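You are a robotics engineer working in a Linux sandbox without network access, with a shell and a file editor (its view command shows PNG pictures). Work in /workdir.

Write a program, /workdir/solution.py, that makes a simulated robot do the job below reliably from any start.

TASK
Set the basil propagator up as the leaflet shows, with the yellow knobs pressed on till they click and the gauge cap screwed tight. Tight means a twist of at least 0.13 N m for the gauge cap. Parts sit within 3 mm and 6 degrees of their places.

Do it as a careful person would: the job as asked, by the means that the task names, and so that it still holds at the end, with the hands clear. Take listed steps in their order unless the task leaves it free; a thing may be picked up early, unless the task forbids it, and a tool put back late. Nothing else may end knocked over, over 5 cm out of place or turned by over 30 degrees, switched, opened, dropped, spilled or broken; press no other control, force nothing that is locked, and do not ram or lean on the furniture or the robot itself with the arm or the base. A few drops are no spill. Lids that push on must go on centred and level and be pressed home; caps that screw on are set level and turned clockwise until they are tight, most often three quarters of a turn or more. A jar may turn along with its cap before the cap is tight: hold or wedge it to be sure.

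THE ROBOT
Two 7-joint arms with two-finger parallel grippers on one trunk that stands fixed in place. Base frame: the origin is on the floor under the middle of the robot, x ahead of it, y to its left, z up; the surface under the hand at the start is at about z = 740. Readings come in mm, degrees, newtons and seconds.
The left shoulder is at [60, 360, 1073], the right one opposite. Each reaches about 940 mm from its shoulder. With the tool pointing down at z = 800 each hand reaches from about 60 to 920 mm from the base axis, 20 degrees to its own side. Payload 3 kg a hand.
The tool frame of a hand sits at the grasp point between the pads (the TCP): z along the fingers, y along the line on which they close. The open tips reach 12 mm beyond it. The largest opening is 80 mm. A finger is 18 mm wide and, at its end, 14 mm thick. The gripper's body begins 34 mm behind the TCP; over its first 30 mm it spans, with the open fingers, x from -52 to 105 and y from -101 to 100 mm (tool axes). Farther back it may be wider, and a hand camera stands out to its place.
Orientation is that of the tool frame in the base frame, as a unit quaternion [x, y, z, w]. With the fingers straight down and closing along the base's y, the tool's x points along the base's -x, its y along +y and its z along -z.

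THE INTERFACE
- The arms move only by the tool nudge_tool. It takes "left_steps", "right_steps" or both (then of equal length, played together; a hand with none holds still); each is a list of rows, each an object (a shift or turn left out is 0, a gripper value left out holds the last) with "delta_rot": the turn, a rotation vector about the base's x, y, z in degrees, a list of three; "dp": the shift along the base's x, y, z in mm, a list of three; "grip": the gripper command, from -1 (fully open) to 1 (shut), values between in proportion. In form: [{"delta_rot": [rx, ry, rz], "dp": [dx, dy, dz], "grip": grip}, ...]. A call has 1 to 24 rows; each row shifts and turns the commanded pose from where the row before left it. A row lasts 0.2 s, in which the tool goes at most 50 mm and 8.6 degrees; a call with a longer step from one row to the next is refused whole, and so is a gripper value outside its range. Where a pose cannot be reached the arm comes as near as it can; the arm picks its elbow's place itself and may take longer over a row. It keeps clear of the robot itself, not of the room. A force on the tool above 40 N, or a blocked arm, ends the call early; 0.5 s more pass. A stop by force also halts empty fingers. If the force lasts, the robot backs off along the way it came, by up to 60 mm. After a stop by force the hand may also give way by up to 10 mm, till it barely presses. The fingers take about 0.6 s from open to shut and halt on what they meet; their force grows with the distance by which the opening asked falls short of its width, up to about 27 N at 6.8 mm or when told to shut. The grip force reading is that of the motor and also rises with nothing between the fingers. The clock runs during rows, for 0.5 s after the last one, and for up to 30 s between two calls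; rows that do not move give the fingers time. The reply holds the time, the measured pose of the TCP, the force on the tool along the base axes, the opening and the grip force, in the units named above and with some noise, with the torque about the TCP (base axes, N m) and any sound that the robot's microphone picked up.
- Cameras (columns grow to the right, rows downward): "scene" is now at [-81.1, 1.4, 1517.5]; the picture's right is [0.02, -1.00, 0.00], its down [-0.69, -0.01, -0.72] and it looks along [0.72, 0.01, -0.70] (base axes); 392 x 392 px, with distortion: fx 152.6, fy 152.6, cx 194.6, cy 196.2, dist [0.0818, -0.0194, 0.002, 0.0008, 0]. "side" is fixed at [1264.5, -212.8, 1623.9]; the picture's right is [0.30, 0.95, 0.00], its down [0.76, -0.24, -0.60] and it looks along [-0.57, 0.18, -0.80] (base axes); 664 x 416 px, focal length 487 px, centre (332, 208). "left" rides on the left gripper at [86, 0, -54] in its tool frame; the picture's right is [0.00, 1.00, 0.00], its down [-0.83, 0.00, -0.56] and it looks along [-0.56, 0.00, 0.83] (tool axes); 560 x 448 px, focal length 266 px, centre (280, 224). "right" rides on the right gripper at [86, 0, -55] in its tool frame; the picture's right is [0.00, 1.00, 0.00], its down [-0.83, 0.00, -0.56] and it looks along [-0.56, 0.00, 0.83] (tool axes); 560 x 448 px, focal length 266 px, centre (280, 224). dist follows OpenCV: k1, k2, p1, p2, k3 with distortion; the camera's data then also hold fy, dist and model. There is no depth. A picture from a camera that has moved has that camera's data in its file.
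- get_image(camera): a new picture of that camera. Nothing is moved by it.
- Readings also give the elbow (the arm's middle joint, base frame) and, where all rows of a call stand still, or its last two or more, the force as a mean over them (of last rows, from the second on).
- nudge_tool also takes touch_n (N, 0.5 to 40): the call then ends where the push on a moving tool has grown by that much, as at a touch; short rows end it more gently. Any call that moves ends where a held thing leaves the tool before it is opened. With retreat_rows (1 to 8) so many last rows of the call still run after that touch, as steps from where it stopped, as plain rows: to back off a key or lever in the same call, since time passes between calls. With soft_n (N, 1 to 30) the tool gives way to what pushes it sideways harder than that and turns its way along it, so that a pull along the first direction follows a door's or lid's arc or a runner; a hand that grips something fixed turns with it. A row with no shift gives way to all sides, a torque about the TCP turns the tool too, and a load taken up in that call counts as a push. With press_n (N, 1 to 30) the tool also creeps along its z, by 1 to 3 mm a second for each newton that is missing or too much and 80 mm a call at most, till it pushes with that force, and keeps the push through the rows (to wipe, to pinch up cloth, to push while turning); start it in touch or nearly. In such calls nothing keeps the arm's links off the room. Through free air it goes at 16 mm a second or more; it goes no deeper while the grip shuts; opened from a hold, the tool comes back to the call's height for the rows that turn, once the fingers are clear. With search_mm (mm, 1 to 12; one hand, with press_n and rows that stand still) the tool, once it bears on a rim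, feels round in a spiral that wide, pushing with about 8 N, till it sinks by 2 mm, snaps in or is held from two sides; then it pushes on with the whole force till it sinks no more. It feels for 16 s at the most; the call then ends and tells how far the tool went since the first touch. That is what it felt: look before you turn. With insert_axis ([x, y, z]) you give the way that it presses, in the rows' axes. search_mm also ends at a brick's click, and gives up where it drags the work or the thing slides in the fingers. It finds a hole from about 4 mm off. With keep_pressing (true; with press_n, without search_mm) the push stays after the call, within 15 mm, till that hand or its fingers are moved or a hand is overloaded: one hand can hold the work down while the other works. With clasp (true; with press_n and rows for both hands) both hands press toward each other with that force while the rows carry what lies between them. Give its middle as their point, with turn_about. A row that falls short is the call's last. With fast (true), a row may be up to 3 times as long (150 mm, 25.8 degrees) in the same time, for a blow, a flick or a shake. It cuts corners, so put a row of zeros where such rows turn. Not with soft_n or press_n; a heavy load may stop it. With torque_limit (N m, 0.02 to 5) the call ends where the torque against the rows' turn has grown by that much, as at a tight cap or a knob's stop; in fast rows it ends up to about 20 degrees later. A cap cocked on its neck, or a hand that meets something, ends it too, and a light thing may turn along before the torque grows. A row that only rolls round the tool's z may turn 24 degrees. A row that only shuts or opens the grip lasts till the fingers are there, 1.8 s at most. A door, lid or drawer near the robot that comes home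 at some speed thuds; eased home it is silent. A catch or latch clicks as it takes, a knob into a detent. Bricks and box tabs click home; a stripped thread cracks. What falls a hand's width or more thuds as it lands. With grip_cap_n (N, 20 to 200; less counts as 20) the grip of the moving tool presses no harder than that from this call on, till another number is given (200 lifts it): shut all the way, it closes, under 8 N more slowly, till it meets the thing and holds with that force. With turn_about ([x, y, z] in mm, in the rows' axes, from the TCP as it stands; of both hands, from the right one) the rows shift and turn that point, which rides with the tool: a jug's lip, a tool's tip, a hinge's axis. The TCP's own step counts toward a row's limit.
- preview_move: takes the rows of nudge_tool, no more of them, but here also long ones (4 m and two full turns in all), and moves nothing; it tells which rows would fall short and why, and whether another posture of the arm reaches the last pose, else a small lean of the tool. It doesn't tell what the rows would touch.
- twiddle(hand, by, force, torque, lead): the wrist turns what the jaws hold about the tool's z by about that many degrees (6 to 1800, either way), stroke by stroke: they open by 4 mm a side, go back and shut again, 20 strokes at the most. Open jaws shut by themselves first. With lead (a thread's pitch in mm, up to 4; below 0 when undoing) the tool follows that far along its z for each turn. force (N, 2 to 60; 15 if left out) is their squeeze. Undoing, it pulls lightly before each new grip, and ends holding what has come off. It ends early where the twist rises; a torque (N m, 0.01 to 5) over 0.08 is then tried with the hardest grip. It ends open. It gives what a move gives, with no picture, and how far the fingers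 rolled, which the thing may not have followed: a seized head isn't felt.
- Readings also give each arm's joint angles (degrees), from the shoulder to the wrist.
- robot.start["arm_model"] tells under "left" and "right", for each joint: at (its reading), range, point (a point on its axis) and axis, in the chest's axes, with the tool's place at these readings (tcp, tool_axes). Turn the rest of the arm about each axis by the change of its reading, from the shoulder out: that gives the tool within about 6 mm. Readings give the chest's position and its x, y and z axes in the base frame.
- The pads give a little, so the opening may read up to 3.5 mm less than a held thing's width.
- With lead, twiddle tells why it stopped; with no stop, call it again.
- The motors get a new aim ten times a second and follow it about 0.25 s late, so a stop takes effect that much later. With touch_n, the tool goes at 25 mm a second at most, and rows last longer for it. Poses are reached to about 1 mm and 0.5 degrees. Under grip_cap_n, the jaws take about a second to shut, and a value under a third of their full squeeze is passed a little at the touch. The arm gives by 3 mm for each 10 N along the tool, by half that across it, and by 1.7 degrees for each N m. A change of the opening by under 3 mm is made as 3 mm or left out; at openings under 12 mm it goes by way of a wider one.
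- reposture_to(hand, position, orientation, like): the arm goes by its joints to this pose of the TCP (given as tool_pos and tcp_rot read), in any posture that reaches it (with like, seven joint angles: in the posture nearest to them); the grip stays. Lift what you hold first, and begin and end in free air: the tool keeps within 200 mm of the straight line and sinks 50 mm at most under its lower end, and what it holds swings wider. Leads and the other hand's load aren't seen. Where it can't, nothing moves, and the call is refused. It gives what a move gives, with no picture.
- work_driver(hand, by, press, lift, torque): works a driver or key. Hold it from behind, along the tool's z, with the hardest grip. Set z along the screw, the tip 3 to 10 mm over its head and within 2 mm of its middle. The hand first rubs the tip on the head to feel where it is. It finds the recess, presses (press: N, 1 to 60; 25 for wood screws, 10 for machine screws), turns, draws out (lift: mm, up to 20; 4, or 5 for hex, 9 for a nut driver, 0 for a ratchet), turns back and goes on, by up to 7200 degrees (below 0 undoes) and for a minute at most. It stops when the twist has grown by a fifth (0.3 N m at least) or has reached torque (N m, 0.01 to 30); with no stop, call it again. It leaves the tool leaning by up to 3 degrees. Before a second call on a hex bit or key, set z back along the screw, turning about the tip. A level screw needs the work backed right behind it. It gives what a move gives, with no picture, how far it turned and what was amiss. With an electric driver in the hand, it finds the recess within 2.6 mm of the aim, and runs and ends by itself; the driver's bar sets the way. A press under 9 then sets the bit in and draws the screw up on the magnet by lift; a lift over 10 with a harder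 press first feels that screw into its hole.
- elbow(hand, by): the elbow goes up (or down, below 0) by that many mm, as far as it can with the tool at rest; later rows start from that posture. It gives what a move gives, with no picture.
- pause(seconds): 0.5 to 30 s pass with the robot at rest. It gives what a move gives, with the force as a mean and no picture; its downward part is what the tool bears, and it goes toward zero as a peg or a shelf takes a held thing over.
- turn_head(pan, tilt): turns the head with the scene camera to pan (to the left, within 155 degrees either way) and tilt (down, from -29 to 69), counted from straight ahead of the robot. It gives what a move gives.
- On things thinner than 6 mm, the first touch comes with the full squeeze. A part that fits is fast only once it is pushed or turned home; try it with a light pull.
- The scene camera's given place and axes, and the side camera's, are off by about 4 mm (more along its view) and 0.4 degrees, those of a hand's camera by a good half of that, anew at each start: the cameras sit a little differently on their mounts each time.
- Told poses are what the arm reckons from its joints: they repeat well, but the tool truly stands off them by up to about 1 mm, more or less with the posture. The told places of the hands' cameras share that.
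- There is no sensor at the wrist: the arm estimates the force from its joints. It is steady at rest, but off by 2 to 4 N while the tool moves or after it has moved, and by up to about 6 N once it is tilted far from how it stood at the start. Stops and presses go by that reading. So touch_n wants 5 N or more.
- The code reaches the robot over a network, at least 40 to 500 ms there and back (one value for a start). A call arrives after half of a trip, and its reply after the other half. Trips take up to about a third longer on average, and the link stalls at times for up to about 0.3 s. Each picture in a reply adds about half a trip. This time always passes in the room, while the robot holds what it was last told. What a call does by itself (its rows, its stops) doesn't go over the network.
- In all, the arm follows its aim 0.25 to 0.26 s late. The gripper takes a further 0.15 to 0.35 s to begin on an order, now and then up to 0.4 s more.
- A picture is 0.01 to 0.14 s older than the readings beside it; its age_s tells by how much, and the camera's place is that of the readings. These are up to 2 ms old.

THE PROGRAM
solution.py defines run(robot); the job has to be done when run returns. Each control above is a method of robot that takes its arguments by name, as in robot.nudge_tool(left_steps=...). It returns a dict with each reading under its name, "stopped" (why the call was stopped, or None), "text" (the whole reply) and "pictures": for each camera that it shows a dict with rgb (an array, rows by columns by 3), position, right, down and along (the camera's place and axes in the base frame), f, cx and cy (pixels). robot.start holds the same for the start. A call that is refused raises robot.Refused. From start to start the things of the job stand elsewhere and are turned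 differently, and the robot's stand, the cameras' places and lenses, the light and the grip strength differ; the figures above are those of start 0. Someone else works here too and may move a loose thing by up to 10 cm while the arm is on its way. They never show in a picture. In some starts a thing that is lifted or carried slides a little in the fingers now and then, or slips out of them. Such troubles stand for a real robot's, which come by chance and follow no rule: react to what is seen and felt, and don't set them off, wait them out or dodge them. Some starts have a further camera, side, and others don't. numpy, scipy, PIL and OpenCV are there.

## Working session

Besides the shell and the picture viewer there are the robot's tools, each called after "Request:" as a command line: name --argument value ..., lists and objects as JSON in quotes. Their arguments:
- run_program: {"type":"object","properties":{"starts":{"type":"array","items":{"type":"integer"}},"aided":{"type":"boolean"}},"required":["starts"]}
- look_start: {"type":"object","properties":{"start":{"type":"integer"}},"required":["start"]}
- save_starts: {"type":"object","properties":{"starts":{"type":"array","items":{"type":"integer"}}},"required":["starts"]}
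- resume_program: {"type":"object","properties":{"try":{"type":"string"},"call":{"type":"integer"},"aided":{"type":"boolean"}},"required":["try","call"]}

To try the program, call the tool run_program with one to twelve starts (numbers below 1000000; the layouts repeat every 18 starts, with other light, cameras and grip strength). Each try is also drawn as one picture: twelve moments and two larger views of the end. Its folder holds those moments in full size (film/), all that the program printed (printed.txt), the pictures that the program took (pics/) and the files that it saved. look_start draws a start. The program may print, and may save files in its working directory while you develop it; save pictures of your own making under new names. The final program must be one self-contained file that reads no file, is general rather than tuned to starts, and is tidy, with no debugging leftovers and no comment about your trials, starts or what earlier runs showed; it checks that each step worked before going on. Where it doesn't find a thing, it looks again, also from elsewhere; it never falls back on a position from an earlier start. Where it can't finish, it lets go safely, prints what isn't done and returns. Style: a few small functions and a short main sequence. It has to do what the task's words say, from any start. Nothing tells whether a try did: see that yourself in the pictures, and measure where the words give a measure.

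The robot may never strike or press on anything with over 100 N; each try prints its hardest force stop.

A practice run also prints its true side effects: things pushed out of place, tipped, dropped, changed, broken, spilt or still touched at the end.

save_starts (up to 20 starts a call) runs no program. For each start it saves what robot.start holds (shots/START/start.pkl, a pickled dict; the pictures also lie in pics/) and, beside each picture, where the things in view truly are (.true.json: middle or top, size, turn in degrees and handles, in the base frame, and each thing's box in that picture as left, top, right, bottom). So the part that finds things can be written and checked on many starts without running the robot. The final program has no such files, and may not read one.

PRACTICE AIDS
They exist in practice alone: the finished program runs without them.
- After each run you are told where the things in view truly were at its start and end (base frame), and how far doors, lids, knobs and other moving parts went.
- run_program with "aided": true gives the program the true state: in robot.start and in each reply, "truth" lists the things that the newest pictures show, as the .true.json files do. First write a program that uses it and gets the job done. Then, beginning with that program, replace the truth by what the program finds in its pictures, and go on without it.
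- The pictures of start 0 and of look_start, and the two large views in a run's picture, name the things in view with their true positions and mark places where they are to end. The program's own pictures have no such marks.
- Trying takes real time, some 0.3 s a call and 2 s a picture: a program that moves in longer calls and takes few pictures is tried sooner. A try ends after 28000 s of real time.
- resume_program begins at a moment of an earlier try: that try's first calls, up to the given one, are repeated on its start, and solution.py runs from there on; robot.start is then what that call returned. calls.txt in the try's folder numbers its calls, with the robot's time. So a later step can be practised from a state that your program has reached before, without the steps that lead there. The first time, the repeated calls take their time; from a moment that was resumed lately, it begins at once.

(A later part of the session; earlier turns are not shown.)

```bash
cd /workdir; cat src/a_head.py src/b_parts.py src/c_see.py
```

```text
"""Assemble the basil propagator in the order of its leaflet.

The right hand slides the tank to where both arms reach it. The left hand fits the deck, the
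four knobs, the float and the gauge cap; the right hand fits the pots, seedlings and domes.
Parts are found by fitting their outlines to the pictures of the hand cameras.
Units are mm, degrees and newtons. A pose is (x, y, z, yaw, tip about x, tip about y).
"""
from copy import copy
from dataclasses import dataclass, replace
from functools import cache
from itertools import product

import cv2
import numpy as np
from scipy.ndimage import gaussian_filter1d, map_coordinates
from scipy.spatial.transform import Rotation

TABLE, TRAY, RIM, DECK_TOP = 740.0, 744.0, 800.0, 805.0
UP = np.array([0.0, 0.0, 1.0])


class Trouble(Exception):
    """A step that could not be done."""


class Lost(Trouble):
    """A part is not where it was seen, or has left the fingers."""


def turn(x=0.0, y=0.0, z=0.0):
    return Rotation.from_rotvec([x, y, z], degrees=True).as_matrix()


def pose_at(x, y, z, yaw=0.0):
    return np.array([x, y, z, yaw, 0.0, 0.0])


def axes_of(pose):
    return turn(pose[4], pose[5]) @ turn(z=pose[3])


def pose_of(position, axes):
    tips = np.degrees([-axes[1, 2], axes[0, 2]])
    level = turn(*tips).T @ axes
    return np.r_[position, np.degrees(np.arctan2(level[1, 0], level[0, 0])), tips]


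def placed(points, pose):
    """Points of a part, given from the middle of its foot, in the base frame."""
    return np.asarray(points) @ axes_of(pose).T + pose[:3]


def apart(a, b):
    return float(np.hypot(a[0] - b[0], a[1] - b[1]))


def wrap(angle, period=360.0):
    return (angle + period / 2) % period - period / 2


# ---------------------------------------------------------------- the parts

COLOURS = {'light': (0.33, 0.33, 0.33), 'dark': (0.5, -0.2, -1.0), 'yellow': (0.5, 0.3, -0.8),
           'red': (1.0, -0.6, -0.4), 'green': (-1.0, 2.0, -1.0), 'blue': (-1.0, 0.0, 1.0),
           'brown': (1.0, -0.3, -1.2)}


def ring(radius, z, x=0.0, y=0.0):
    a = np.linspace(0, 2 * np.pi, 32, endpoint=False)
    return np.c_[x + radius * np.cos(a), y + radius * np.sin(a), np.full(32, z)]


def corners(x, y):
    return [(x, y), (x, -y), (-x, -y), (-x, y)]


def oblong(length, width, radius, z):
    return np.vstack([ring(radius, z, x, y) for x, y in corners(length / 2 - radius, width / 2 - radius)])


@dataclass
class Piece:
    """A convex piece of a part, spanned by level loops; a hole shows its colour outside."""
    colour: str
    loops: list
    hole: bool = False


@dataclass(eq=False)
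class Part:
    name: str
    pieces: list
    columns: list       # (x, y, radius, height) of upright cylinders that enclose it
    grasp: float        # height of the fingertips over its foot when it is held
    width: float        # its width there
    squeeze: float = 80.0   # by how much the fingers may close on it
    round: bool = True


@dataclass(eq=False)
class Thing:
    part: Part
    pose: np.ndarray


STUDS, POT_HOLES = corners(103, 68), corners(53, 41)
TANK = Part('tank', [Piece('green', [oblong(228, 158, 14, 60), oblong(227, 157, 14, 4)])]
            + [Piece('green', [ring(3.2, 60, *s), ring(3.2, 73, *s), ring(2, 76, *s)]) for s in STUDS],
            [(x, y, 16, 65) for x in range(-100, 101, 25) for y in range(-66, 67, 22) if abs(x) > 90 or abs(y) > 60],
            36, 3, round=False)
DECK = Part('deck', [Piece('light', [oblong(230, 160, 0.1, 5), oblong(230, 160, 0.1, 0)])]
            + [Piece('light', [ring(22.5, 5, *h)], True) for h in POT_HOLES]
            + [Piece('light', [ring(4.2, 5, *s)], True) for s in STUDS],
            [(0, 0, 14.5, 28)], 8, 30, round=False)
STUD = Part('stud', [Piece('green', [ring(3.2, 0), ring(3.2, 8), ring(2, 11)])], [(0, 0, 3.2, 11)], 0, 0)
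KNOB = Part('knob', [Piece('yellow', [ring(9, 0), ring(9, 13.7), ring(8, 14.7)])], [(0, 0, 9, 15)], 3.5, 18)
FLOAT = Part('float', [Piece('red', [ring(6, 82.5), ring(6, 96), ring(5, 97.5)]), Piece('red', [ring(3, 30), ring(3, 82.5)]),
                       Piece('light', [ring(10, 0), ring(10, 25.5), ring(3, 30)])], [(0, 0, 10, 30), (0, 0, 6, 98)], 86.5, 12)
FLOAT_HEAD = Part('float', FLOAT.pieces[:1], FLOAT.columns, 0, 0)
TRAY_RIM = Part('tray', [], [(x, y, 2.5, 8) for x in range(86, 225, 6) for y in (-138, 138)]
                + [(224, y, 2.5, 8) for y in range(-132, 133, 6)], 0, 0)
HOLDER = Part('holder', [], [(0, 0, 20, 18)], 0, 0)
CAP = Part('gauge cap', [Piece('blue', [ring(19, 0), ring(19, 15)]), Piece('blue', [ring(12.9, 54.6), ring(12.9, 57)])],
           [(0, 0, 19, 15), (0, 0, 13, 58)], 35, 26)
POT = Part('pot', [Piece('dark', [ring(25.1, 33.7), ring(25.1, 44), ring(24, 45)]), Piece('light', [ring(19.7, 45)], True),
                   Piece('dark', [ring(18.8, 0), ring(20, 33.7)])], [(0, 0, 25.5, 45)], 34.5, 51, squeeze=6)
POT_RIM = Part('pot', POT.pieces[:2], POT.columns, 0, 0)
SEEDLING = Part('seedling', [Piece('brown', [ring(15.5, 2), ring(17.1, 50.3)])], [(0, 0, 17, 73)], 41, 34, squeeze=8)
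DOME = Part('dome', [Piece('light', [ring(7, 50), ring(7, 61), ring(6, 62)], True),
                     Piece('light', [ring(29.5, 0), ring(29.5, 45), ring(27, 49)])], [(0, 0, 30, 52), (0, 0, 7, 64)], 53, 14)


def squashed(part, width):
    """The part as it looks when the fingers press it to a width along its y."""
    scale = [1, min(1.0, (width + 0.5) / part.width) if part.squeeze < part.width else 1, 1]
    return replace(part, pieces=[replace(piece, loops=[loop * scale for loop in piece.loops]) for piece in part.pieces])


# ---------------------------------------------------------------- seeing

def finger_points(opening):
    """Convex pieces of the two fingers, in the tool frame."""
    levels = [(11, 10, -1.5, 15.5), (-10.5, 11, -1.5, 18), (-25, 12.5, 9, 27), (-40, 12.5, 9, 27)]
    return [np.array([(sx * x, side * (opening / 2 + y), z) for z, x, *ys in pair for y in ys for sx in (-1, 1)])
            for side in (-1, 1) for pair in zip(levels, levels[1:])]


class View:
    """A picture of a hand camera. `mount` is the camera's offset from its told place."""

    def __init__(self, picture, tcp, axes, opening, mount):
        self.picture, self.mount = picture, mount
        rgb = picture['rgb'].astype(np.float32) + 8
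        tint = rgb[::4, ::4].reshape(-1, 3) / rgb[::4, ::4].reshape(-1, 3).mean(1, keepdims=True)
        self.rgb = rgb / np.median(tint[np.ptp(tint, axis=1) <= np.quantile(np.ptp(tint, axis=1), 0.4)], axis=0)
        self.level = cv2.GaussianBlur(self.rgb.max(2), (0, 0), 3)
        u, _, vt = np.linalg.svd(np.array([picture[k] for k in ('right', 'down', 'along')]).T)
        self.axes = u @ vt
        self.clear = np.pad(np.ones(np.subtract(self.level.shape, 6), np.uint8), 3)
        self.cover([piece @ axes.T + tcp for piece in finger_points(opening)])

    def cover(self, bodies):
        hidden = np.zeros_like(self.clear)
        for body in bodies:
            cv2.fillConvexPoly(hidden, cv2.convexHull(self.project(body).round().astype(np.int32)), 1)
        self.clear = self.clear * (1 - cv2.dilate(hidden, np.ones((5, 5), np.uint8)))

    def without(self, things):
        """The same view, blind where these things stand."""
        view = copy(self)
        view.cover([placed(np.vstack([ring(radius + 1, 0, x, y), ring(radius + 1, height, x, y)]), thing.pose)
                    for thing in things for x, y, radius, height in thing.part.columns])
        return view

    def project(self, points, mount=None):
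        mount = self.mount if mount is None else mount
        p = self.picture
        q = ((points - p['position']) @ self.axes - mount[:3]) @ turn(*mount[3:])
        q = q[..., :2] / np.maximum(q[..., 2:], 5.0)
        return q * p['f'] + [p['cx'] - 0.5, p['cy'] - 0.5]

    def shade(self, colour):
        return self.rgb @ np.array(COLOURS[colour], np.float32)

    def shows(self, pixels):
        return sample(self.clear, pixels, 0) > 0


def sample(image, pixels, order=1):
    return map_coordinates(image, [pixels[..., 1], pixels[..., 0]], order=order)


def outline(view, part, pose):
    """Yield each piece with the visible points of its contour and the normals that lead off its colour."""
    bodies = [np.vstack(piece.loops) for piece in part.pieces]
    shadows = [view.project(placed(body, pose)).astype(np.float32) for body in bodies]
    for piece, body, flat in zip(part.pieces, bodies, shadows):
        hull = cv2.convexHull(flat, returnPoints=False).ravel()
        sides = flat[np.roll(hull, -1)] - flat[hull]
        length = np.linalg.norm(sides, axis=1)
        along = np.linspace(0, length.sum(), int(np.clip(length.sum() / 2.5, 12, 240)), endpoint=False)
        k = np.minimum(np.searchsorted(np.cumsum(length), along, side='right'), len(hull) - 1)
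        share = (along - np.cumsum(length)[k] + length[k]) / length[k]
        points = body[hull[k]] + share[:, None] * (body[np.roll(hull, -1)[k]] - body[hull[k]])
        normals = np.c_[sides[k, 1], -sides[k, 0]] / length[k, None]
        pixels = view.project(placed(points, pose))
        keep = view.shows(pixels)
        for other, shadow in zip(part.pieces, shadows):
            if other is not piece and other.colour == piece.colour and not (other.hole or piece.hole):
                cover = cv2.convexHull(shadow)
                keep &= [cv2.pointPolygonTest(cover, tuple(map(float, p)), True) < -1 for p in pixels]
        yield piece, points[keep], normals[keep] * (-1 if piece.hole else 1)


def find_edges(view, part, pose, reach):
    """Contour points, their normals, the nearby edges in the picture and how strong those are."""
    steps = np.arange(-reach - 2, reach + 2.1, 0.5)
    found = []
    for piece, points, normals in outline(view, part, pose):
        pixels = view.project(placed(points, pose))
        profile = sample(view.shade(piece.colour), pixels[:, None] + steps[:, None] * normals[:, None])
        slope = -gaussian_filter1d(profile, 1.6, axis=1, order=1, mode='nearest')
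        best = (slope * (1 - 0.3 * (steps / reach) ** 2))[:, 4:-4].argmax(1) + 4
        a, b, c = (slope[np.arange(len(best)), best + i] for i in (-1, 0, 1))
        offset = steps[best] + np.clip(0.25 * (a - c) / np.minimum(a - 2 * b + c, -1e-6), -0.5, 0.5)
        strength = 7 * b / sample(view.level, pixels)
        found.append((points, normals, pixels + offset[:, None] * normals, np.clip(strength / 0.15 - 0.3, 0, 1)))
    return [np.concatenate(column) for column in zip(*found)]


def fit(views, part, pose, slack, reach=6, mount_slack=np.zeros(6)):
    """Fit a pose, and the camera's mount if it has slack, to the edges in the pictures.

    `slack` is the expected error of each value; zero holds it fixed. A last value takes up the
    bleeding of edges. Returns the pose and the share of the outline that lies on an edge."""
    start = np.r_[pose, views[0].mount, 0.0]
    slack = np.r_[slack, mount_slack, 0.3]
    free, values = np.flatnonzero(slack), start.copy()
    for span in (reach, reach, (reach + 2) / 2, 2, 2):
        edges = [find_edges(view, part, values[:6], span) for view in views]
        weight = np.concatenate([e[3] for e in edges])
        if len(weight) < 12:
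            return pose, 0.0

        def misses(v):
            mount = v[6:12] if mount_slack.any() else None
            return np.concatenate([((view.project(placed(points, v[:6]), mount) - seen) * normals).sum(1)
                                   for view, (points, normals, seen, _) in zip(views, edges)]) + v[12]

        for _ in range(3):
            miss = misses(values)
            slopes = np.array([(misses(values + 0.01 * np.eye(13)[i]) - miss) / 0.01 for i in free]).T
            w = weight / (1 + (miss / (0.35 * span)) ** 2)
            prior = 1 / slack[free] ** 2
            values[free] -= np.linalg.solve((slopes.T * w) @ slopes + np.diag(prior),
                                            (slopes.T * w) @ miss + prior * (values - start)[free])
        if mount_slack.any():
            views[0].mount[:] = values[6:12]
    return values[:6], float(np.mean(weight * (np.abs(misses(values)) < 1.0)))


def candidates(views, part, z, area, count):
    """The likeliest poses of an upright part in an area, by a filter matched to its loops."""
    cell = 2.0 if part.round else 3.0
    size = int(max(np.abs(np.vstack(part.pieces[0].loops)[:, :2]).max() * 1.3 + 8, 40) / cell)
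    xs, ys = (np.arange(low - size * cell, high + size * cell, cell) for low, high in (area[:2], area[2:]))
    grid = np.stack(np.meshgrid(xs, ys, [0.0]), -1)[:, :, 0]
    yaws = [0] if part.round else range(0, 180, 5)
    score = np.zeros((len(yaws), len(ys), len(xs)), np.float32)
    for piece in part.pieces if part.round else part.pieces[:1]:
        for loop in piece.loops[:2]:
            plan = 0
            for view in views:
                pixels = view.project(grid + (z + loop[0, 2]) * UP).astype(np.float32)
                tone = view.shade(piece.colour) / cv2.blur(view.level, (41, 41))
                plan = plan + cv2.remap(tone, pixels, None, cv2.INTER_LINEAR, borderMode=cv2.BORDER_REPLICATE)
            for i, yaw in enumerate(yaws):
                disc = np.zeros((2 * size + 1,) * 2, np.float32)
                shape = cv2.convexHull(np.int32(((loop @ turn(z=yaw).T)[:, :2] / cell + size) * 16))
                cv2.fillConvexPoly(disc, shape, 1.0, shift=4)
                kernel = cv2.GaussianBlur(disc, (0, 0), 0.7) - cv2.GaussianBlur(disc, (0, 0), 2.5)
                score[i] += cv2.filter2D(plan, -1, kernel / np.abs(kernel).sum()) * (-1 if piece.hole else 1)
    best = score.max(0)
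    peaks = best >= cv2.dilate(best, np.ones((7, 7), np.uint8))
    peaks[:size] = peaks[-size:] = peaks[:, :size] = peaks[:, -size:] = False
    spots = sorted(zip(*np.nonzero(peaks)), key=lambda spot: -best[spot])[:count]
    return [pose_at(xs[c], ys[r], z, yaws[score[:, r, c].argmax()]) for r, c in spots]


def detect(views, part, z, area, count=1):
    """Up to `count` upright parts in an area (x from, x to, y from, y to), best match first."""
    slack = [5, 5, 0, 0 if part.round else 3, 0, 0]
    fits = [fit(views, part, pose, slack, 4 if part.round else 8) for pose in candidates(views, part, z, area, count + 4)]
    found = []
    for pose, match in sorted(fits, key=lambda f: -f[1]):
        if all(apart(pose, other[0]) > 15 for other in found):
            found.append((pose, match))
    return found
```

```bash
cd /workdir; cat src/d_hand.py
```

```text
# ---------------------------------------------------------------- the hands

FINGERS_DOWN = np.diag([-1.0, 1.0, -1.0])
CAMERA = np.array([86.0, 0.0, -54.0])
TRAVEL = 910.0      # height of the TCP at which the empty hand clears everything
IN_FINGERS = [0.5, 0.5, 2, 0, 2, 2]
SLIP = 'left the tool'
LEAFLET = 925.0     # from here on the table is left to the leaflet, which leans back


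def tool_axes(yaw, lean):
    """The fingers point down, leant by `lean` toward the heading `yaw`; the camera trails."""
    return turn(z=yaw) @ turn(y=-lean) @ FINGERS_DOWN


class Hand:
    """One arm with its gripper and camera."""

    def __init__(self, robot, side):
        self.robot, self.side, self.reading = robot, side, robot.start
        self.sign = 1 if side == 'left' else -1
        self.shoulder = np.add(robot.start['chest position'], robot.start['arm_model'][side]['point'][0])
        self.mount, self.load, self.sounds = np.zeros(6), None, ''
        self.yaw, self.lean = self.bearing()

    def read(self, name):
        return self.reading[f'{self.side}_{name}']

    @property
    def tcp(self):
        return np.array(self.read('tool_pos'))

    @property
    def axes(self):
        return Rotation.from_quat(self.read('tcp_rot')).as_matrix()

    @property
    def opening(self):
        return self.read('gripper_width')

    def heading(self, point):
        return float(np.degrees(np.arctan2(point[1] - self.shoulder[1], point[0] - self.shoulder[0])))

    def bearing(self):
        """The tool's measured heading, counted within the wrist's range, and its lean."""
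        middle = self.heading(self.tcp) - 50 * self.sign
        yaw = np.degrees(np.arctan2(-self.axes[0, 1], self.axes[1, 1]))
        return middle + wrap(yaw - middle), np.degrees(np.arcsin(-self.axes[2, 0]))

    def spare_reach(self, point, axes):
        """By how much the arm could stretch further at this pose of the tool."""
        arm = point - 207 * axes[:, 2] - self.shoulder
        along = arm @ axes[:, 2]
        return 712 - np.hypot(along, np.sqrt(arm @ arm - along ** 2) - 88)

    def within_reach(self, point, axes, margin=-4):
        return point + turn(z=self.heading(point))[:, 0] * min(0.0, self.spare_reach(point, axes) - margin)

    def yaws(self, point, step=10):
        """Headings of the tool that the wrist allows at a point."""
        return self.heading(point) + self.sign * np.arange(-190, 91, step)

    def note(self, reading):
        """Keep a reading and its sounds; returns why the arm stopped, if it did."""
        self.reading = reading
        self.sounds += ' '.join(line for line in reading['text'].splitlines() if 'heard' in line)
        if self.load and (self.opening < 2 or SLIP in (reading['stopped'] or '') and not self.sees_load()):
            raise Lost(f'the {self.load[0].name} slipped out of the fingers')
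        return reading['stopped']

    def run(self, rows, **options):
        for first in range(0, len(rows), 24):
            stopped = self.note(self.robot.nudge_tool(**{f'{self.side}_steps': rows[first:first + 24]}, **options))
            if stopped:
                return stopped
        return None

    def follow(self, path, **options):
        """Go through a list of (TCP, axes)."""
        path = [(self.tcp, self.axes)] + path
        return self.run([{'dp': (b - a).tolist(), 'delta_rot': Rotation.from_matrix(s @ r.T).as_rotvec(degrees=True).tolist()}
                         for (a, r), (b, s) in zip(path, path[1:])], **options)

    def move(self, goal, yaw=None, lean=None, step=40.0, **options):
        """Go straight to a pose, easing in and out; the way bends inward where the arm is too short."""
        start = np.r_[self.tcp, self.bearing()]
        end = np.r_[goal, self.yaw if yaw is None else yaw, self.lean if lean is None else lean]
        count = int(1.6 * max(np.linalg.norm((end - start)[:3]) / step, np.linalg.norm((end - start)[3:]) / 7.5)) + 1
        path = []
        for share in (1 - np.cos(np.pi * np.arange(1, count + 1) / count)) / 2:
            way = start + share * (end - start)
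            axes = tool_axes(*way[3:])
            path.append((self.within_reach(way[:3], axes), axes))
        self.yaw, self.lean = end[3:]
        stopped = self.follow(path, **options)
        return self.move(goal, step=step, **options) if stopped and SLIP in stopped else stopped

    def go(self, goal, yaw=None, lean=None, step=40.0):
        """Move through free air."""
        stopped = self.move(goal, yaw, lean, step)
        if not stopped and np.linalg.norm(self.tcp - goal) > 3:
            stopped = self.move(goal, step=step)
        if stopped:
            raise Trouble(f'the {self.side} hand was stopped: {stopped}')

    def travel(self, goal, yaw=None, lean=None, height=TRAVEL):
        """Go up to a height, across and down."""
        if self.tcp[2] < height - 5:
            self.go(np.r_[self.tcp[:2], height])
        self.go(np.r_[goal[:2], max(height, goal[2])], yaw, lean)
        if goal[2] < height - 1:
            self.go(goal)

    def settle(self, goal, within=0.55):
        """Correct the play of the joints."""
        self.go(goal, step=10)
        for _ in range(4):
            if apart(self.tcp, goal) > within:
                self.run([{'dp': (0.7 * (goal - self.tcp)).tolist()}])

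    def lower(self, goal, step=4.0):
        """Go down to a point or a touch; returns the height left."""
        self.move(goal, step=step, touch_n=6)
        return self.tcp[2] - goal[2]

    def press(self, force, rows, **options):
        """Push straight down while the rows are played."""
        return self.run(rows, press_n=force, insert_axis=[0, 0, -1], **options)

    def heard(self, *sounds):
        return any(sound in self.sounds for sound in sounds)

    def open_to(self, width):
        self.run([{'grip': float(np.clip(1 - width / 40, -1, 1))}])

    def hold(self, part, pose):
        """Note how a part lies in the fingers."""
        self.load = part, (pose[:3] - self.tcp) @ self.axes, self.axes.T @ axes_of(pose)

    @property
    def held(self):
        part, offset, axes = self.load
        return Thing(part, pose_of(self.tcp + self.axes @ offset, self.axes @ axes))

    def sees_load(self):
        """Whether the part is still in the fingers; the light grip on a soft one may pass for a slip."""
        return fit([self.look()], squashed(self.held.part, self.opening), self.held.pose, IN_FINGERS)[1] > 0.35

    def look(self):
        self.note(self.robot.pause(seconds=0.6))
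        picture = self.robot.get_image(camera=self.side)['pictures'][self.side]
        return View(picture, self.tcp, self.axes, self.opening, self.mount)

    def look_from(self, camera, yaw=0.0, lean=0.0):
        self.travel(np.asarray(camera) - tool_axes(yaw, lean) @ CAMERA, yaw, lean)
        return self.look()

    def retire(self):
        self.travel(np.array([470.0, 420.0 * self.sign, 980.0]), 0.0, 0.0)


# ---------------------------------------------------------------- room for the hand

def hand_boxes(opening):
    """Boxes (lower and upper corner) that enclose the hand, in the tool frame."""
    half = opening / 2
    return np.array([
        [(-9.5, -half - 15, -10), (9.5, half + 15, 12)], [(-11, -half - 21, -18), (11, half + 21, -10)],
        [(-11, -half - 26, -35), (11, half + 26, -18)], [(-22, -103, -60), (22, 103, -34)],
        [(-28, -103, -120), (28, 103, -60)], [(-45, -45, -260), (45, 45, -95)],
        [(-53, -18, -90), (-20, 18, -46)], [(72, -15, -88), (107, 15, -51)], [(20, -9, -102), (90, 9, -70)]])


@cache
def hull_points(part):
    """Points on the columns that enclose a part."""
    return np.vstack([ring(r, z, x, y)[::2] for x, y, radius, top in part.columns
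                      for r, z in [(radius / 3, top)] + [(radius, z) for z in np.arange(top, 0, -6)]])


def obstacle_points(things, near, within=170):
    points = np.vstack([np.zeros((0, 3))] + [placed(hull_points(thing.part), thing.pose) for thing in things])
    return points[np.linalg.norm(points[:, :2] - near[:2], axis=1) < within]


def clearance(tcp, axes, opening, points, floor):
    """The least gap between the hand and the points, the leaflet or, for all but the fingers, the floor."""
    boxes = hand_boxes(opening)
    local = ((points - tcp) @ axes)[:, None]
    gaps = np.linalg.norm(np.maximum(np.maximum(boxes[:, 0] - local, local - boxes[:, 1]), 0), axis=2)
    walls = [(UP, floor), (np.array([-0.96, 0, 0.28]), 0.28 * TABLE - 0.96 * LEAFLET)]
    return min(gaps.min(initial=50.0), *(tcp @ normal + (boxes[3:] * (normal @ axes)).min(1).sum(1).min() - level
                                         for normal, level in walls))


def grasp_point(part, pose, yaw, lean):
    """Where the TCP goes, so that the ends of the pads bear on the part's axis."""
    tips = 12 * np.cos(np.radians(lean)) + 9 * abs(np.sin(np.radians(lean)))
    return pose[:3] + (part.grasp + tips) * UP - 6 * tool_axes(yaw, lean)[:, 2] * [1, 1, 0]


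def best_yaw(hand, part, pose, lean, things):
    """The heading with the most room round a part that stands at `pose`, as (merit, gap, yaw).

    To come down on the tray's rim does no harm, it only makes the grip shallow."""
    things = [t for t in things if not (t.part is POT and apart(t.pose, pose) < 5 or t.part is TANK and pose[2] > RIM - 40)]
    hard, soft = (obstacle_points([t for t in things if (t.part is TRAY_RIM) == rim], pose) for rim in (False, True))
    floor = TRAY + 8 if pose[2] < 760 else DECK_TOP
    options = [(-99.0, -99.0, 0.0)]
    for yaw in hand.yaws(pose):
        tcp, axes = grasp_point(part, pose, yaw, lean), tool_axes(yaw, lean)
        if hand.spare_reach(tcp, axes) > 0:
            gap = clearance(tcp, axes, part.width + 9, hard, floor)
            room = min(gap, 4 + clearance(tcp, axes, part.width + 9, soft, floor))
            options.append((min(room, 7) + 0.15 * min(room, 14) - abs(yaw - hand.heading(pose)) / 60, gap, yaw))
    return max(options)


@dataclass(order=True)
class Plan:
    merit: float
    gap: float
    lean: float
    pick_yaw: float
    place_yaw: float


def plan_transfer(hand, part, source, target, things):
    """The most upright way to take a part from `source` to `target` with room for the hand."""
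    plans = []
    for lean in (0, 6, -6, 12, -12, 18, -18, 23, 28):
        pick, place = (best_yaw(hand, part, pose, lean, things) for pose in (source, target))
        merit = min(pick[0], place[0]) + 0.3 * (pick[0] + place[0]) - abs(lean) / 6
        plans.append(Plan(merit, min(pick[1], place[1]), lean, pick[2], place[2]))
    return max(plans)
```

```bash
cd /workdir; cat src/e_job.py src/f_steps.py src/z_dev.py
```

```text
# ---------------------------------------------------------------- keeping track of the parts

FLAT = [3, 3, 0, 1.5, 0, 0]
LOOKOUTS = {'left': [(480, 230, 1040), (660, 300, 980)], 'right': [(480, -250, 1040), (560, -380, 1000)]}
STOCK_AREA = {'left': (540, 960, 80, 480), 'right': (520, 940, -600, -100)}
STOCK = {'left': {KNOB: 4, FLOAT: 1, CAP: 1}, 'right': {POT: 4, SEEDLING: 4, DOME: 4}}
SEATS = {KNOB: [(*s, 5) for s in STUDS], FLOAT: [(0, 0, -56)], CAP: [(0, 0, 22)], POT: [(*h, -28) for h in POT_HOLES],
         SEEDLING: [(*h, -23) for h in POT_HOLES], DOME: [(*h, 6) for h in POT_HOLES]}
ENTRY = {KNOB: 11, FLOAT: 85, CAP: 19, POT: 33, SEEDLING: 40, DOME: 43}     # height over the seat where it may first touch


class Job:
    """The hands, the loose things, the deck on its tank and the parts fitted to it."""

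    def __init__(self, robot):
        self.left, self.right = Hand(robot, 'left'), Hand(robot, 'right')
        self.loose, self.fixed, self.fitted, self.spots, self.deck = [], [], [], [], None

    def seat(self, offset):
        return pose_at(*placed(offset, self.deck * [1, 1, 1, 1, 0, 0]))

    def on_deck(self):
        return [Thing(part, self.seat(offset)) for part, offset in self.fitted]

    def obstacles(self, *but):
        assembly = [Thing(TANK, self.deck - [0, 0, 60, 0, 0, 0]), Thing(DECK, self.deck)]
        return [t for t in self.loose + self.fixed + assembly + self.on_deck() if t not in but]


def take_stock(job, hand, views=None):
    """Find the parts on this hand's side that are still to be fitted."""
    views = views or [hand.look_from(point, 0, 10) for point in LOOKOUTS[hand.side]]
    job.loose = [t for t in job.loose if t.part not in STOCK[hand.side]]
    for part, count in STOCK[hand.side].items():
        count -= sum(fitted is part for fitted, _ in job.fitted)
        if count:
            found = detect(views, part, TRAY + 3 * (part is FLOAT), STOCK_AREA[hand.side], count)
            job.loose += [Thing(part, pose) for pose, match in found[:count] if match > 0.35]


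def circle_over(hand, pose, height, yaws):
    views = []
    for yaw in yaws:
        hand.travel(pose[:3] + height * UP, hand.sign * yaw, 0.0, height=pose[2] + height)
        views.append(hand.look())
    return views


def calibrate(hand, deck, things=()):
    """Find how the hand's camera sits on its mount, from three sides of the deck."""
    views = [view.without(things) for view in circle_over(hand, deck, 125, (60, -10, -80))]
    for reach in (10, 3):
        deck, match = fit(views, DECK, deck, [8, 8, 0, 3, 0, 0], reach, mount_slack=np.array([3, 3, 3, 0.3, 0.3, 0.3]))
    return deck


def follow_deck(job, hand, views, carried=None):
    """Bring the deck's pose up to date, since the tank slides easily."""
    views = [view.without(job.on_deck() + ([thing] if thing else [])) for view, thing in zip(views, carried or [None] * 9)]
    pose, match = fit(views, DECK, job.deck, [3, 3, 0.5 * len(views), 1.5, 0, 0], 10)
    if match > 0.45:
        job.deck = pose
    return match > 0.45


# ---------------------------------------------------------------- moving a part

def sight(hand, thing, yaw, lean):
    """Locate a part exactly, from two sides; ends right above it."""
    part = thing.part
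    side = min((yaw - 90, yaw + 90), key=lambda y: abs(y - hand.heading(thing.pose) + 50 * hand.sign))
    hand.travel(hand.within_reach(np.r_[thing.pose[:2], TRAVEL], FINGERS_DOWN, 10), side, 0.0)
    views = [hand.look()]
    pose, match = fit(views, part, thing.pose, [3, 3, 0, 0, 0, 0])
    if match < 0.3:
        raise Lost(f'the {part.name} is not where it was seen')
    top = pose[2] + max(column[3] for column in part.columns)
    hand.travel(np.r_[grasp_point(part, pose, yaw, lean)[:2], top + 45], yaw, lean)
    views.append(hand.look())
    thing.pose, match = fit(views, part, pose, [3, 3, 3, 0, 0, 0])
    if match < 0.3:
        raise Lost(f'the {part.name} is not where it was seen')
    return top


def pick(job, hand, thing, plan):
    part, yaw, lean = thing.part, plan.pick_yaw, plan.lean
    hand.open_to(part.width + 9)
    top = sight(hand, thing, yaw, lean)
    point = grasp_point(part, thing.pose, yaw, lean)
    hand.settle(np.r_[point[:2], top + 20])
    short = hand.lower(point, 8)
    if short > 2:
        hand.run([{'dp': [0, 0, 0.7]}])
    hand.open_to(max(0, part.width - part.squeeze))
    job.loose.remove(thing)
    across = hand.axes[:, 1]
    hand.hold(part, pose_at(*(thing.pose[:3] + across * ((hand.tcp - thing.pose[:3]) @ across)), yaw))
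    log('held', hand.load[1], hand.opening, hand.read('grip_force'), 'short', short)
    fit([hand.look()], squashed(part, hand.opening), hand.held.pose, IN_FINGERS, 5)
    job.spots.append(thing.pose * [1, 1, 0, 0, 0, 0] + pose_at(0, 0, TRAY)) if hand is job.right else None
    return short < 3.5


def carry(job, hand, foot, yaw):
    """Take the held part over everything on the way and bring its foot to a point."""
    top = max(obstacle_points(job.obstacles(), spot, 115)[:, 2].max(initial=TRAY) for spot in np.linspace(hand.tcp, foot, 12))
    point = foot - tool_axes(yaw, hand.lean) @ hand.load[1]
    hand.travel(point, yaw, height=point[2] + max(top + 15 - foot[2], 0))


def line_up(job, hand, offset):
    """Look at the held part and its seat from two heights; returns where the TCP is once the part is seated."""
    part, views, carried = hand.held.part, [], []
    for height in (50, 12):
        hand.go(job.seat(offset)[:3] + (ENTRY[part] + height) * UP - hand.axes @ hand.load[1], step=20)
        views.append(hand.look())
        carried.append(hand.held)
    pose, match = fit(views[1:], squashed(part, hand.opening), hand.held.pose, IN_FINGERS, 6)
    log('in hand', (pose[:3] - hand.held.pose[:3]) @ hand.axes, (pose - hand.held.pose)[4:], round(match, 2))
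    if match > 0.4 and np.linalg.norm(pose[:3] - hand.held.pose[:3]) > 2.5:
        hand.hold(part, pose)
    follow_deck(job, hand, views, carried)
    seat = job.seat(offset)
    views = [view.without([thing]) for view, thing in zip(views, carried)]
    if part is KNOB:
        seat, _ = fit(views, STUD, seat, [1, 1, 0, 0, 0, 0], 4)
    elif part in (SEEDLING, DOME):
        pot, _ = fit(views, POT_RIM, job.seat((*offset[:2], -28)), [1, 1, 1, 0, 0, 0], 4)
        seat[:2] = (seat[:2] + pot[:2]) / 2
    return seat[:3] - hand.axes @ hand.load[1]


def insert(job, hand, offset):
    """Lower the held part to its seat; where it stands up on an edge, try again a little to the side."""
    part = hand.held.part
    for aside in (0, 1.5, -1.5, 3, -3):
        goal = line_up(job, hand, offset) + aside * turn(z=hand.yaw)[:, 0]
        hand.settle(goal + (ENTRY[part] + 3) * UP)
        hand.lower(goal - 2 * UP * (part in (KNOB, CAP)))
        log('short', hand.tcp - goal)
        hand.look()
        if hand.tcp[2] - goal[2] < 4.5:
            return
    raise Trouble(f'the {part.name} does not go into its place')


def let_go(hand):
    part, hand.load = hand.load[0], None
    hand.open_to(part.width + 9)
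    hand.go(hand.tcp + 45 * UP, step=20)


def press_home(job, hand, offset):
    """Press the held knob on till it clicks; if the grip gives way first, push on its top."""
    hand.press(30, [{}] * 12)
    hand.press(4, [{}] * 6)
    let_go(hand)
    for _ in range(3):
        if hand.heard('snap', 'click'):
            return
        log('push on top')
        follow_deck(job, hand, [hand.look()])
        hand.open_to(0)
        top = job.seat(offset)[:3] + 15 * UP - hand.axes @ [9 * np.sign(hand.lean), 0, 12]
        hand.settle(top + 10 * UP)
        hand.move(top - 16 * UP, step=2, touch_n=36)
        hand.go(top + 45 * UP, step=20)
    if not hand.heard('snap', 'click'):
        raise Trouble('a knob does not click')


def grip_cap(job, hand, depth):
    """Put the open, upright hand round the cap that stands on the neck."""
    yaw = hand.heading(job.deck) + 30
    hand.go(np.r_[job.deck[:2], hand.tcp[2]], yaw, 0.0)
    follow_deck(job, hand, [hand.look()])
    hand.settle(grasp_point(CAP, job.seat(SEATS[CAP][0]), yaw, 0.0) - depth * UP)


def screw_tight(job, hand):
    """Run the cap down its thread, then tighten it while pressing on it, so that the tank cannot turn along."""
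    let_go(hand)
    grip_cap(job, hand, 0)
    hand.look()
    hand.note(hand.robot.twiddle(hand=hand.side, by=1080, force=15, torque=0.08, lead=3))
    log(hand.reading['text'].split('tilt')[-1][15:].replace('\n', '|'))
    tight = 0
    for _ in range(12):
        grip_cap(job, hand, 6)
        hand.open_to(0)
        hand.press(14, [{}] * 5, keep_pressing=True)
        stopped = hand.press(14, [{'delta_rot': [0, 0, -1.5]}] * 24, torque_limit=0.35)
        log('twist', stopped, hand.bearing()[0] - hand.yaw)
        hand.open_to(CAP.width + 12)
        tight = tight + 1 if 'torque' in (stopped or '') else 0
        if tight == 2:
            return hand.go(hand.tcp + 45 * UP, step=20)
    raise Trouble('the gauge cap does not get tight')


def free_spot(job, hand):
    """The place on a tray with the most room to stand a part on."""
    things = [t for t in job.obstacles() if t.part is not TRAY_RIM]
    return max(job.spots, key=lambda spot: np.linalg.norm(obstacle_points(things, spot)[:, :2] - spot[:2], axis=1).min(initial=130)
               - apart(spot, hand.shoulder) / 2)


def put_down(job, hand):
    part, spot = hand.held.part, free_spot(job, hand)
    carry(job, hand, spot[:3] + 12 * UP, best_yaw(hand, part, spot, hand.lean, job.obstacles())[2])
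    hand.lower(hand.tcp - 12.5 * UP)
    job.loose.append(Thing(part, pose_at(*hand.held.pose[:2], TRAY)))
    let_go(hand)


def fetch(job, hand, part, seat):
    """Take the handiest loose part of a kind; returns the heading with which to fit it.

    A tall part in the way is put aside; one that gives only a shallow grip is put down and taken anew."""
    for _ in range(5):
        plans = {t: plan_transfer(hand, part, t.pose, seat, job.obstacles(t)) for t in job.loose if t.part is part}
        if not plans:
            raise Lost(f'no {part.name} is to be found')
        thing = max(plans, key=plans.get)
        plan = plans[thing]
        tall = sorted((t for t in job.loose if t.part in (FLOAT, CAP) and t is not thing), key=lambda t: apart(t.pose, thing.pose))
        if (plan.gap < 4 or plan.lean > 18) and plan_transfer(hand, part, thing.pose, seat, job.obstacles(thing, *tall)).merit > plan.merit + 2:
            thing = tall[0]
            plan = plan_transfer(hand, thing.part, thing.pose, free_spot(job, hand), job.obstacles(thing))
        log('FETCH', thing.part.name, np.array([plan.lean, plan.pick_yaw, plan.place_yaw, plan.gap]), thing.pose[:3])
        if pick(job, hand, thing, plan) and thing.part is part:
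            return plan.place_yaw
        put_down(job, hand)
    raise Trouble(f'the {part.name} gives no good grip')


def install(job, hand, part, offset):
    for _ in range(3):
        try:
            seat = job.seat(offset)
            log('INSTALL', part.name, offset)
            yaw = fetch(job, hand, part, seat)
            carry(job, hand, seat[:3] + (ENTRY[part] + 50) * UP, yaw)
            hand.sounds = ''
            insert(job, hand, offset)
            if part is KNOB:
                press_home(job, hand, offset)
            elif part is CAP:
                screw_tight(job, hand)
            else:
                let_go(hand)
            job.fitted.append((part, offset))
            view = hand.look()
            follow_deck(job, hand, [view])
            fit([view], {POT: POT_RIM, FLOAT: FLOAT_HEAD}.get(part, part), job.seat(offset), [2, 2, 3, 0, 0, 0], 6)
            return
        except Lost as trouble:
            print('LOST', hand.reading['clock'], trouble, hand.tcp)
            log('LOST', trouble)
            hand.load = None
            hand.open_to(80)
            hand.look()
            hand.travel(np.r_[hand.tcp[:2], 980], lean=0.0)
            hand.look()
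            take_stock(job, hand)
    print('SKIPPED', part.name)


# ---------------------------------------------------------------- the steps

def slide_tank(job, tank, goal):
    hand = job.right
    options = []
    for side, end, flip in product((90, -90), (0, 180), (90, -90)):
        normal = tank[3] + side
        swing = wrap(end - normal)
        yaw = hand.heading(tank) + wrap(normal + flip - hand.heading(tank) - 45) + 45
        wall = tank[:3] + turn(z=normal) @ [77.5, 0, TANK.grasp]
        twist = max(abs(y - hand.heading(tank) - 20) for y in (yaw, yaw + swing))
        options.append((twist + abs(swing) + 20 * max(0, 15 - hand.spare_reach(wall + 60 * UP, tool_axes(yaw, 0))), normal, swing, yaw))
    _, normal, swing, yaw = min(options)
    wall = tank[:3] + turn(z=normal) @ [77.5, 0, TANK.grasp]
    hand.open_to(36)
    hand.travel(wall + 60 * UP, yaw, 0.0)
    fit([hand.look()], TANK, tank, FLAT, 10)
    hand.move(wall, step=15, touch_n=10)
    hand.open_to(0)
    count = int(max(abs(swing) / 3, apart(tank, goal) / 8)) + 2
    path = [(tank[:3] + s * (goal - tank[:3]) + turn(z=normal + s * swing) @ [77.5, 0, TANK.grasp + 0.5], tool_axes(yaw + s * swing, 0))
            for s in np.linspace(0, 1, count)[1:]]
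    hand.follow(path)
    hand.yaw = yaw + swing
    hand.open_to(30)
    hand.retire()
    return pose_at(*goal, 90.0)


def fit_deck(job, deck, tank):
    left = job.left
    views = circle_over(left, tank, 190, (30, -70))
    tank, _ = fit(views, TANK, tank, [6, 6, 0, 3, 0, 0], 10)
    swing = wrap(tank[3] - deck[3], 180)
    left.open_to(50)
    left.travel(deck[:3] + 90 * UP, 0.0, 0.0)
    deck, _ = fit([left.look()], DECK, deck, FLAT)
    grasp = grasp_point(DECK, deck, 0, 0)
    left.settle(grasp + 25 * UP)
    left.lower(grasp, 10)
    left.open_to(0)
    deck, _ = fit([left.look()], DECK, deck, [2, 2, 1, 1, 0.5, 0.5])
    left.hold(DECK, deck)
    left.travel(np.r_[tank[:2], 850], swing, height=880)
    deck, _ = fit([left.look()], DECK, left.held.pose, [2, 2, 1, 1, 0.5, 0.5])
    left.hold(DECK, deck)
    left.go(np.r_[tank[:2], 845], left.yaw + wrap(tank[3] - deck[3], 180))
    seat = np.r_[tank[:2], RIM] - left.axes @ left.load[1]
    left.settle(seat + 19 * UP)
    left.lower(seat - 2 * UP)
    log('seat', left.tcp - seat)
    left.open_to(50)
    left.load = None
    left.go(np.r_[left.tcp[:2], 900])
    deck, _ = fit([left.look()], DECK, pose_at(*tank[:2], RIM, tank[3]), [2, 2, 1, 1, 0.5, 0.5])
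    job.deck = deck * [1, 1, 1, 1, 0, 0]


def run(robot):
    job = Job(robot)
    left, right = job.left, job.right
    views = [left.look_from(point, 0, 10) for point in LOOKOUTS['left']]
    deck = calibrate(left, detect(views[:1], DECK, TRAY, (560, 820, 100, 420))[0][0])
    take_stock(job, left, views)
    job.fixed = [Thing(HOLDER, t.pose) for t in job.loose if t.part is FLOAT] + [Thing(TRAY_RIM, deck - [0, 0, 0, 90, 0, 0])]
    job.spots = [pose_at(deck[0] + x, deck[1] + y, TRAY) for x in (-40, 30) for y in (-30, 35, 100)]
    left.retire()
    views = [right.look_from(point, 0, 10) for point in LOOKOUTS['right']]
    take_stock(job, right, views)
    tank = detect([views[0], right.look_from((540, -80, 1020), 0, 5)], TANK, TABLE, (560, 920, -220, 140))[0][0]
    goal = np.array([min(deck[0] - 22, min(t.pose[0] for t in job.loose if t.part is POT) + 28), deck[1] - 288, TABLE])
    fit_deck(job, deck, slide_tank(job, tank, goal))
    for part in (KNOB, FLOAT, CAP):
        for offset in sorted(SEATS[part], key=lambda o: -apart(job.seat(o), left.shoulder)):
            install(job, left, part, offset)
    left.retire()
    job.deck = calibrate(right, pose_at(*job.deck[:2], RIM, job.deck[3]), job.on_deck())
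    take_stock(job, right)
    for part in (POT, SEEDLING, DOME):
        for offset in sorted(SEATS[part], key=lambda o: -apart(job.seat(o), right.shoulder)):
            install(job, right, part, offset)
    circle_over(right, job.deck, 160, (0, -80))
    right.retire()
# ---------------------------------------------------------------- dev only
import pickle as _pk, time as _time
np.set_printoptions(precision=1, suppress=True, linewidth=200)
_LOG = open('log.txt', 'w', buffering=1)
_N = [0, 0]
def log(*a):
    print(*a, file=_LOG)
_look = Hand.look
def _look2(self):
    v = _look(self)
    _N[0] += 1
    v.n = _N[0]
    v.drawn = []
    pic = {k: x for k, x in v.picture.items()}
    ok, pic['rgb'] = cv2.imencode('.png', pic['rgb'])
    _pk.dump(dict(pic=pic, tcp=self.tcp, axes=self.axes, opening=self.opening, mount=self.mount.copy(), side=self.side), open(f'v{v.n:03d}.pkl', 'wb'))
    log(f'  look {v.n} {self.side} tcp {self.tcp} yaw {self.yaw:.0f} lean {self.lean:.0f} w {self.opening}')
    return v
Hand.look = _look2
_fit, _detect = fit, detect
_quiet = [False]
_FITS = open('fits.pkl', 'wb')
def fit(views, part, pose, slack, *a, **k):
    r = _fit(views, part, pose, slack, *a, **k)
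    if not _quiet[0]:
        log(f'  fit {part.name} v{[v.n for v in views]} -> {r[0]} d {r[0]-pose} m {r[1]:.2f}', views[0].mount.round(2).tolist() if 'mount_slack' in k else '')
        _pk.dump(([v.n for v in views], part.name, pose, r[0], r[1], views[0].mount.copy()), _FITS); _FITS.flush()
    return r
def detect(views, part, *a, **k):
    _quiet[0] = True
    r = _detect(views, part, *a, **k)
    _quiet[0] = False
    log(f'  detect {part.name} v{[v.n for v in views]}', [(p[:4].round().tolist(), round(m, 2)) for p, m in r[:6]])
    return r
class _Robot:
    def __init__(s, r):
        s._r = r; s.start = r.start; s.Refused = r.Refused; s.n = 0
    def __getattr__(s, name):
        f = getattr(s._r, name)
        def g(*a, **k):
            s.n += 1
            rep = f(*a, **k)
            if name == 'get_image':
                if 'truth' in rep:
                    _pk.dump(rep['truth'], open(f't{_N[0]+1:03d}.pkl', 'wb'))
                return rep
            if name == 'pause' and k.get('seconds') == 0.6: return rep
            h = k.get('hand') or ('left' if 'left_steps' in k else 'right')
            rows = k.get(h + '_steps', [])
            o = {x: y for x, y in k.items() if not x.endswith('_steps') and x != 'hand'}
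            extra = [l for l in rep['text'].split('\n') if not any(l.startswith(x) for x in ('left', 'right', 'clock', 'chest', 'head'))]
            log(f"#{s.n} {rep.get('clock')} {name[:5]} {h[0]} n{len(rows)} {o or ''} {rep.get(h+'_tool_pos')} F {rep.get(h+'_force')} Tz {rep.get(h+'_torque')[2]} w {rep.get(h+'_gripper_width')}", '|'.join(extra)[:400])
            return rep
        return g
_run = run
def run(robot):
    try:
        _run(_Robot(robot))
    except Exception:
        import traceback
        log(traceback.format_exc()); print('CRASH', traceback.format_exc().splitlines()[-1][:200])
        for c in ('scene', 'left', 'right'): robot.get_image(camera=c)
```

```bash
cd /workdir; ls runs; ls runs/016*/ | head -30; ls x; ls -d runs/016*
```

```text
002_start1
003_start0
004_start0
005_start0
006_start100
006_start101
006_start102
006_start103
006_start104
006_start105
006_start106
006_start107
006_start108
007_start109
007_start110
007_start111
007_start112
007_start113
007_start114
007_start115
007_start116
007_start117
008_start0
008_start9
009_start1
010_start1
011_start7
012_start9
013_start9
014_start9
015_start9
016_start203
016_start205
016_start210
016_start212
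runs/016_start203/:
calls.txt
film
film.png
fits.pkl
log.txt
pics
printed.txt
solution.py
t001.pkl
t002.pkl
t003.pkl
t004.pkl
t005.pkl
t006.pkl
t007.pkl
t008.pkl
t009.pkl
t010.pkl
t011.pkl
t012.pkl
t013.pkl
t014.pkl
t015.pkl
t016.pkl
t017.pkl
t018.pkl
t019.pkl
t020.pkl
t021.pkl
e1.py
e2.py
e3.py
runs/016_start203
runs/016_start205
runs/016_start210
runs/016_start212
```

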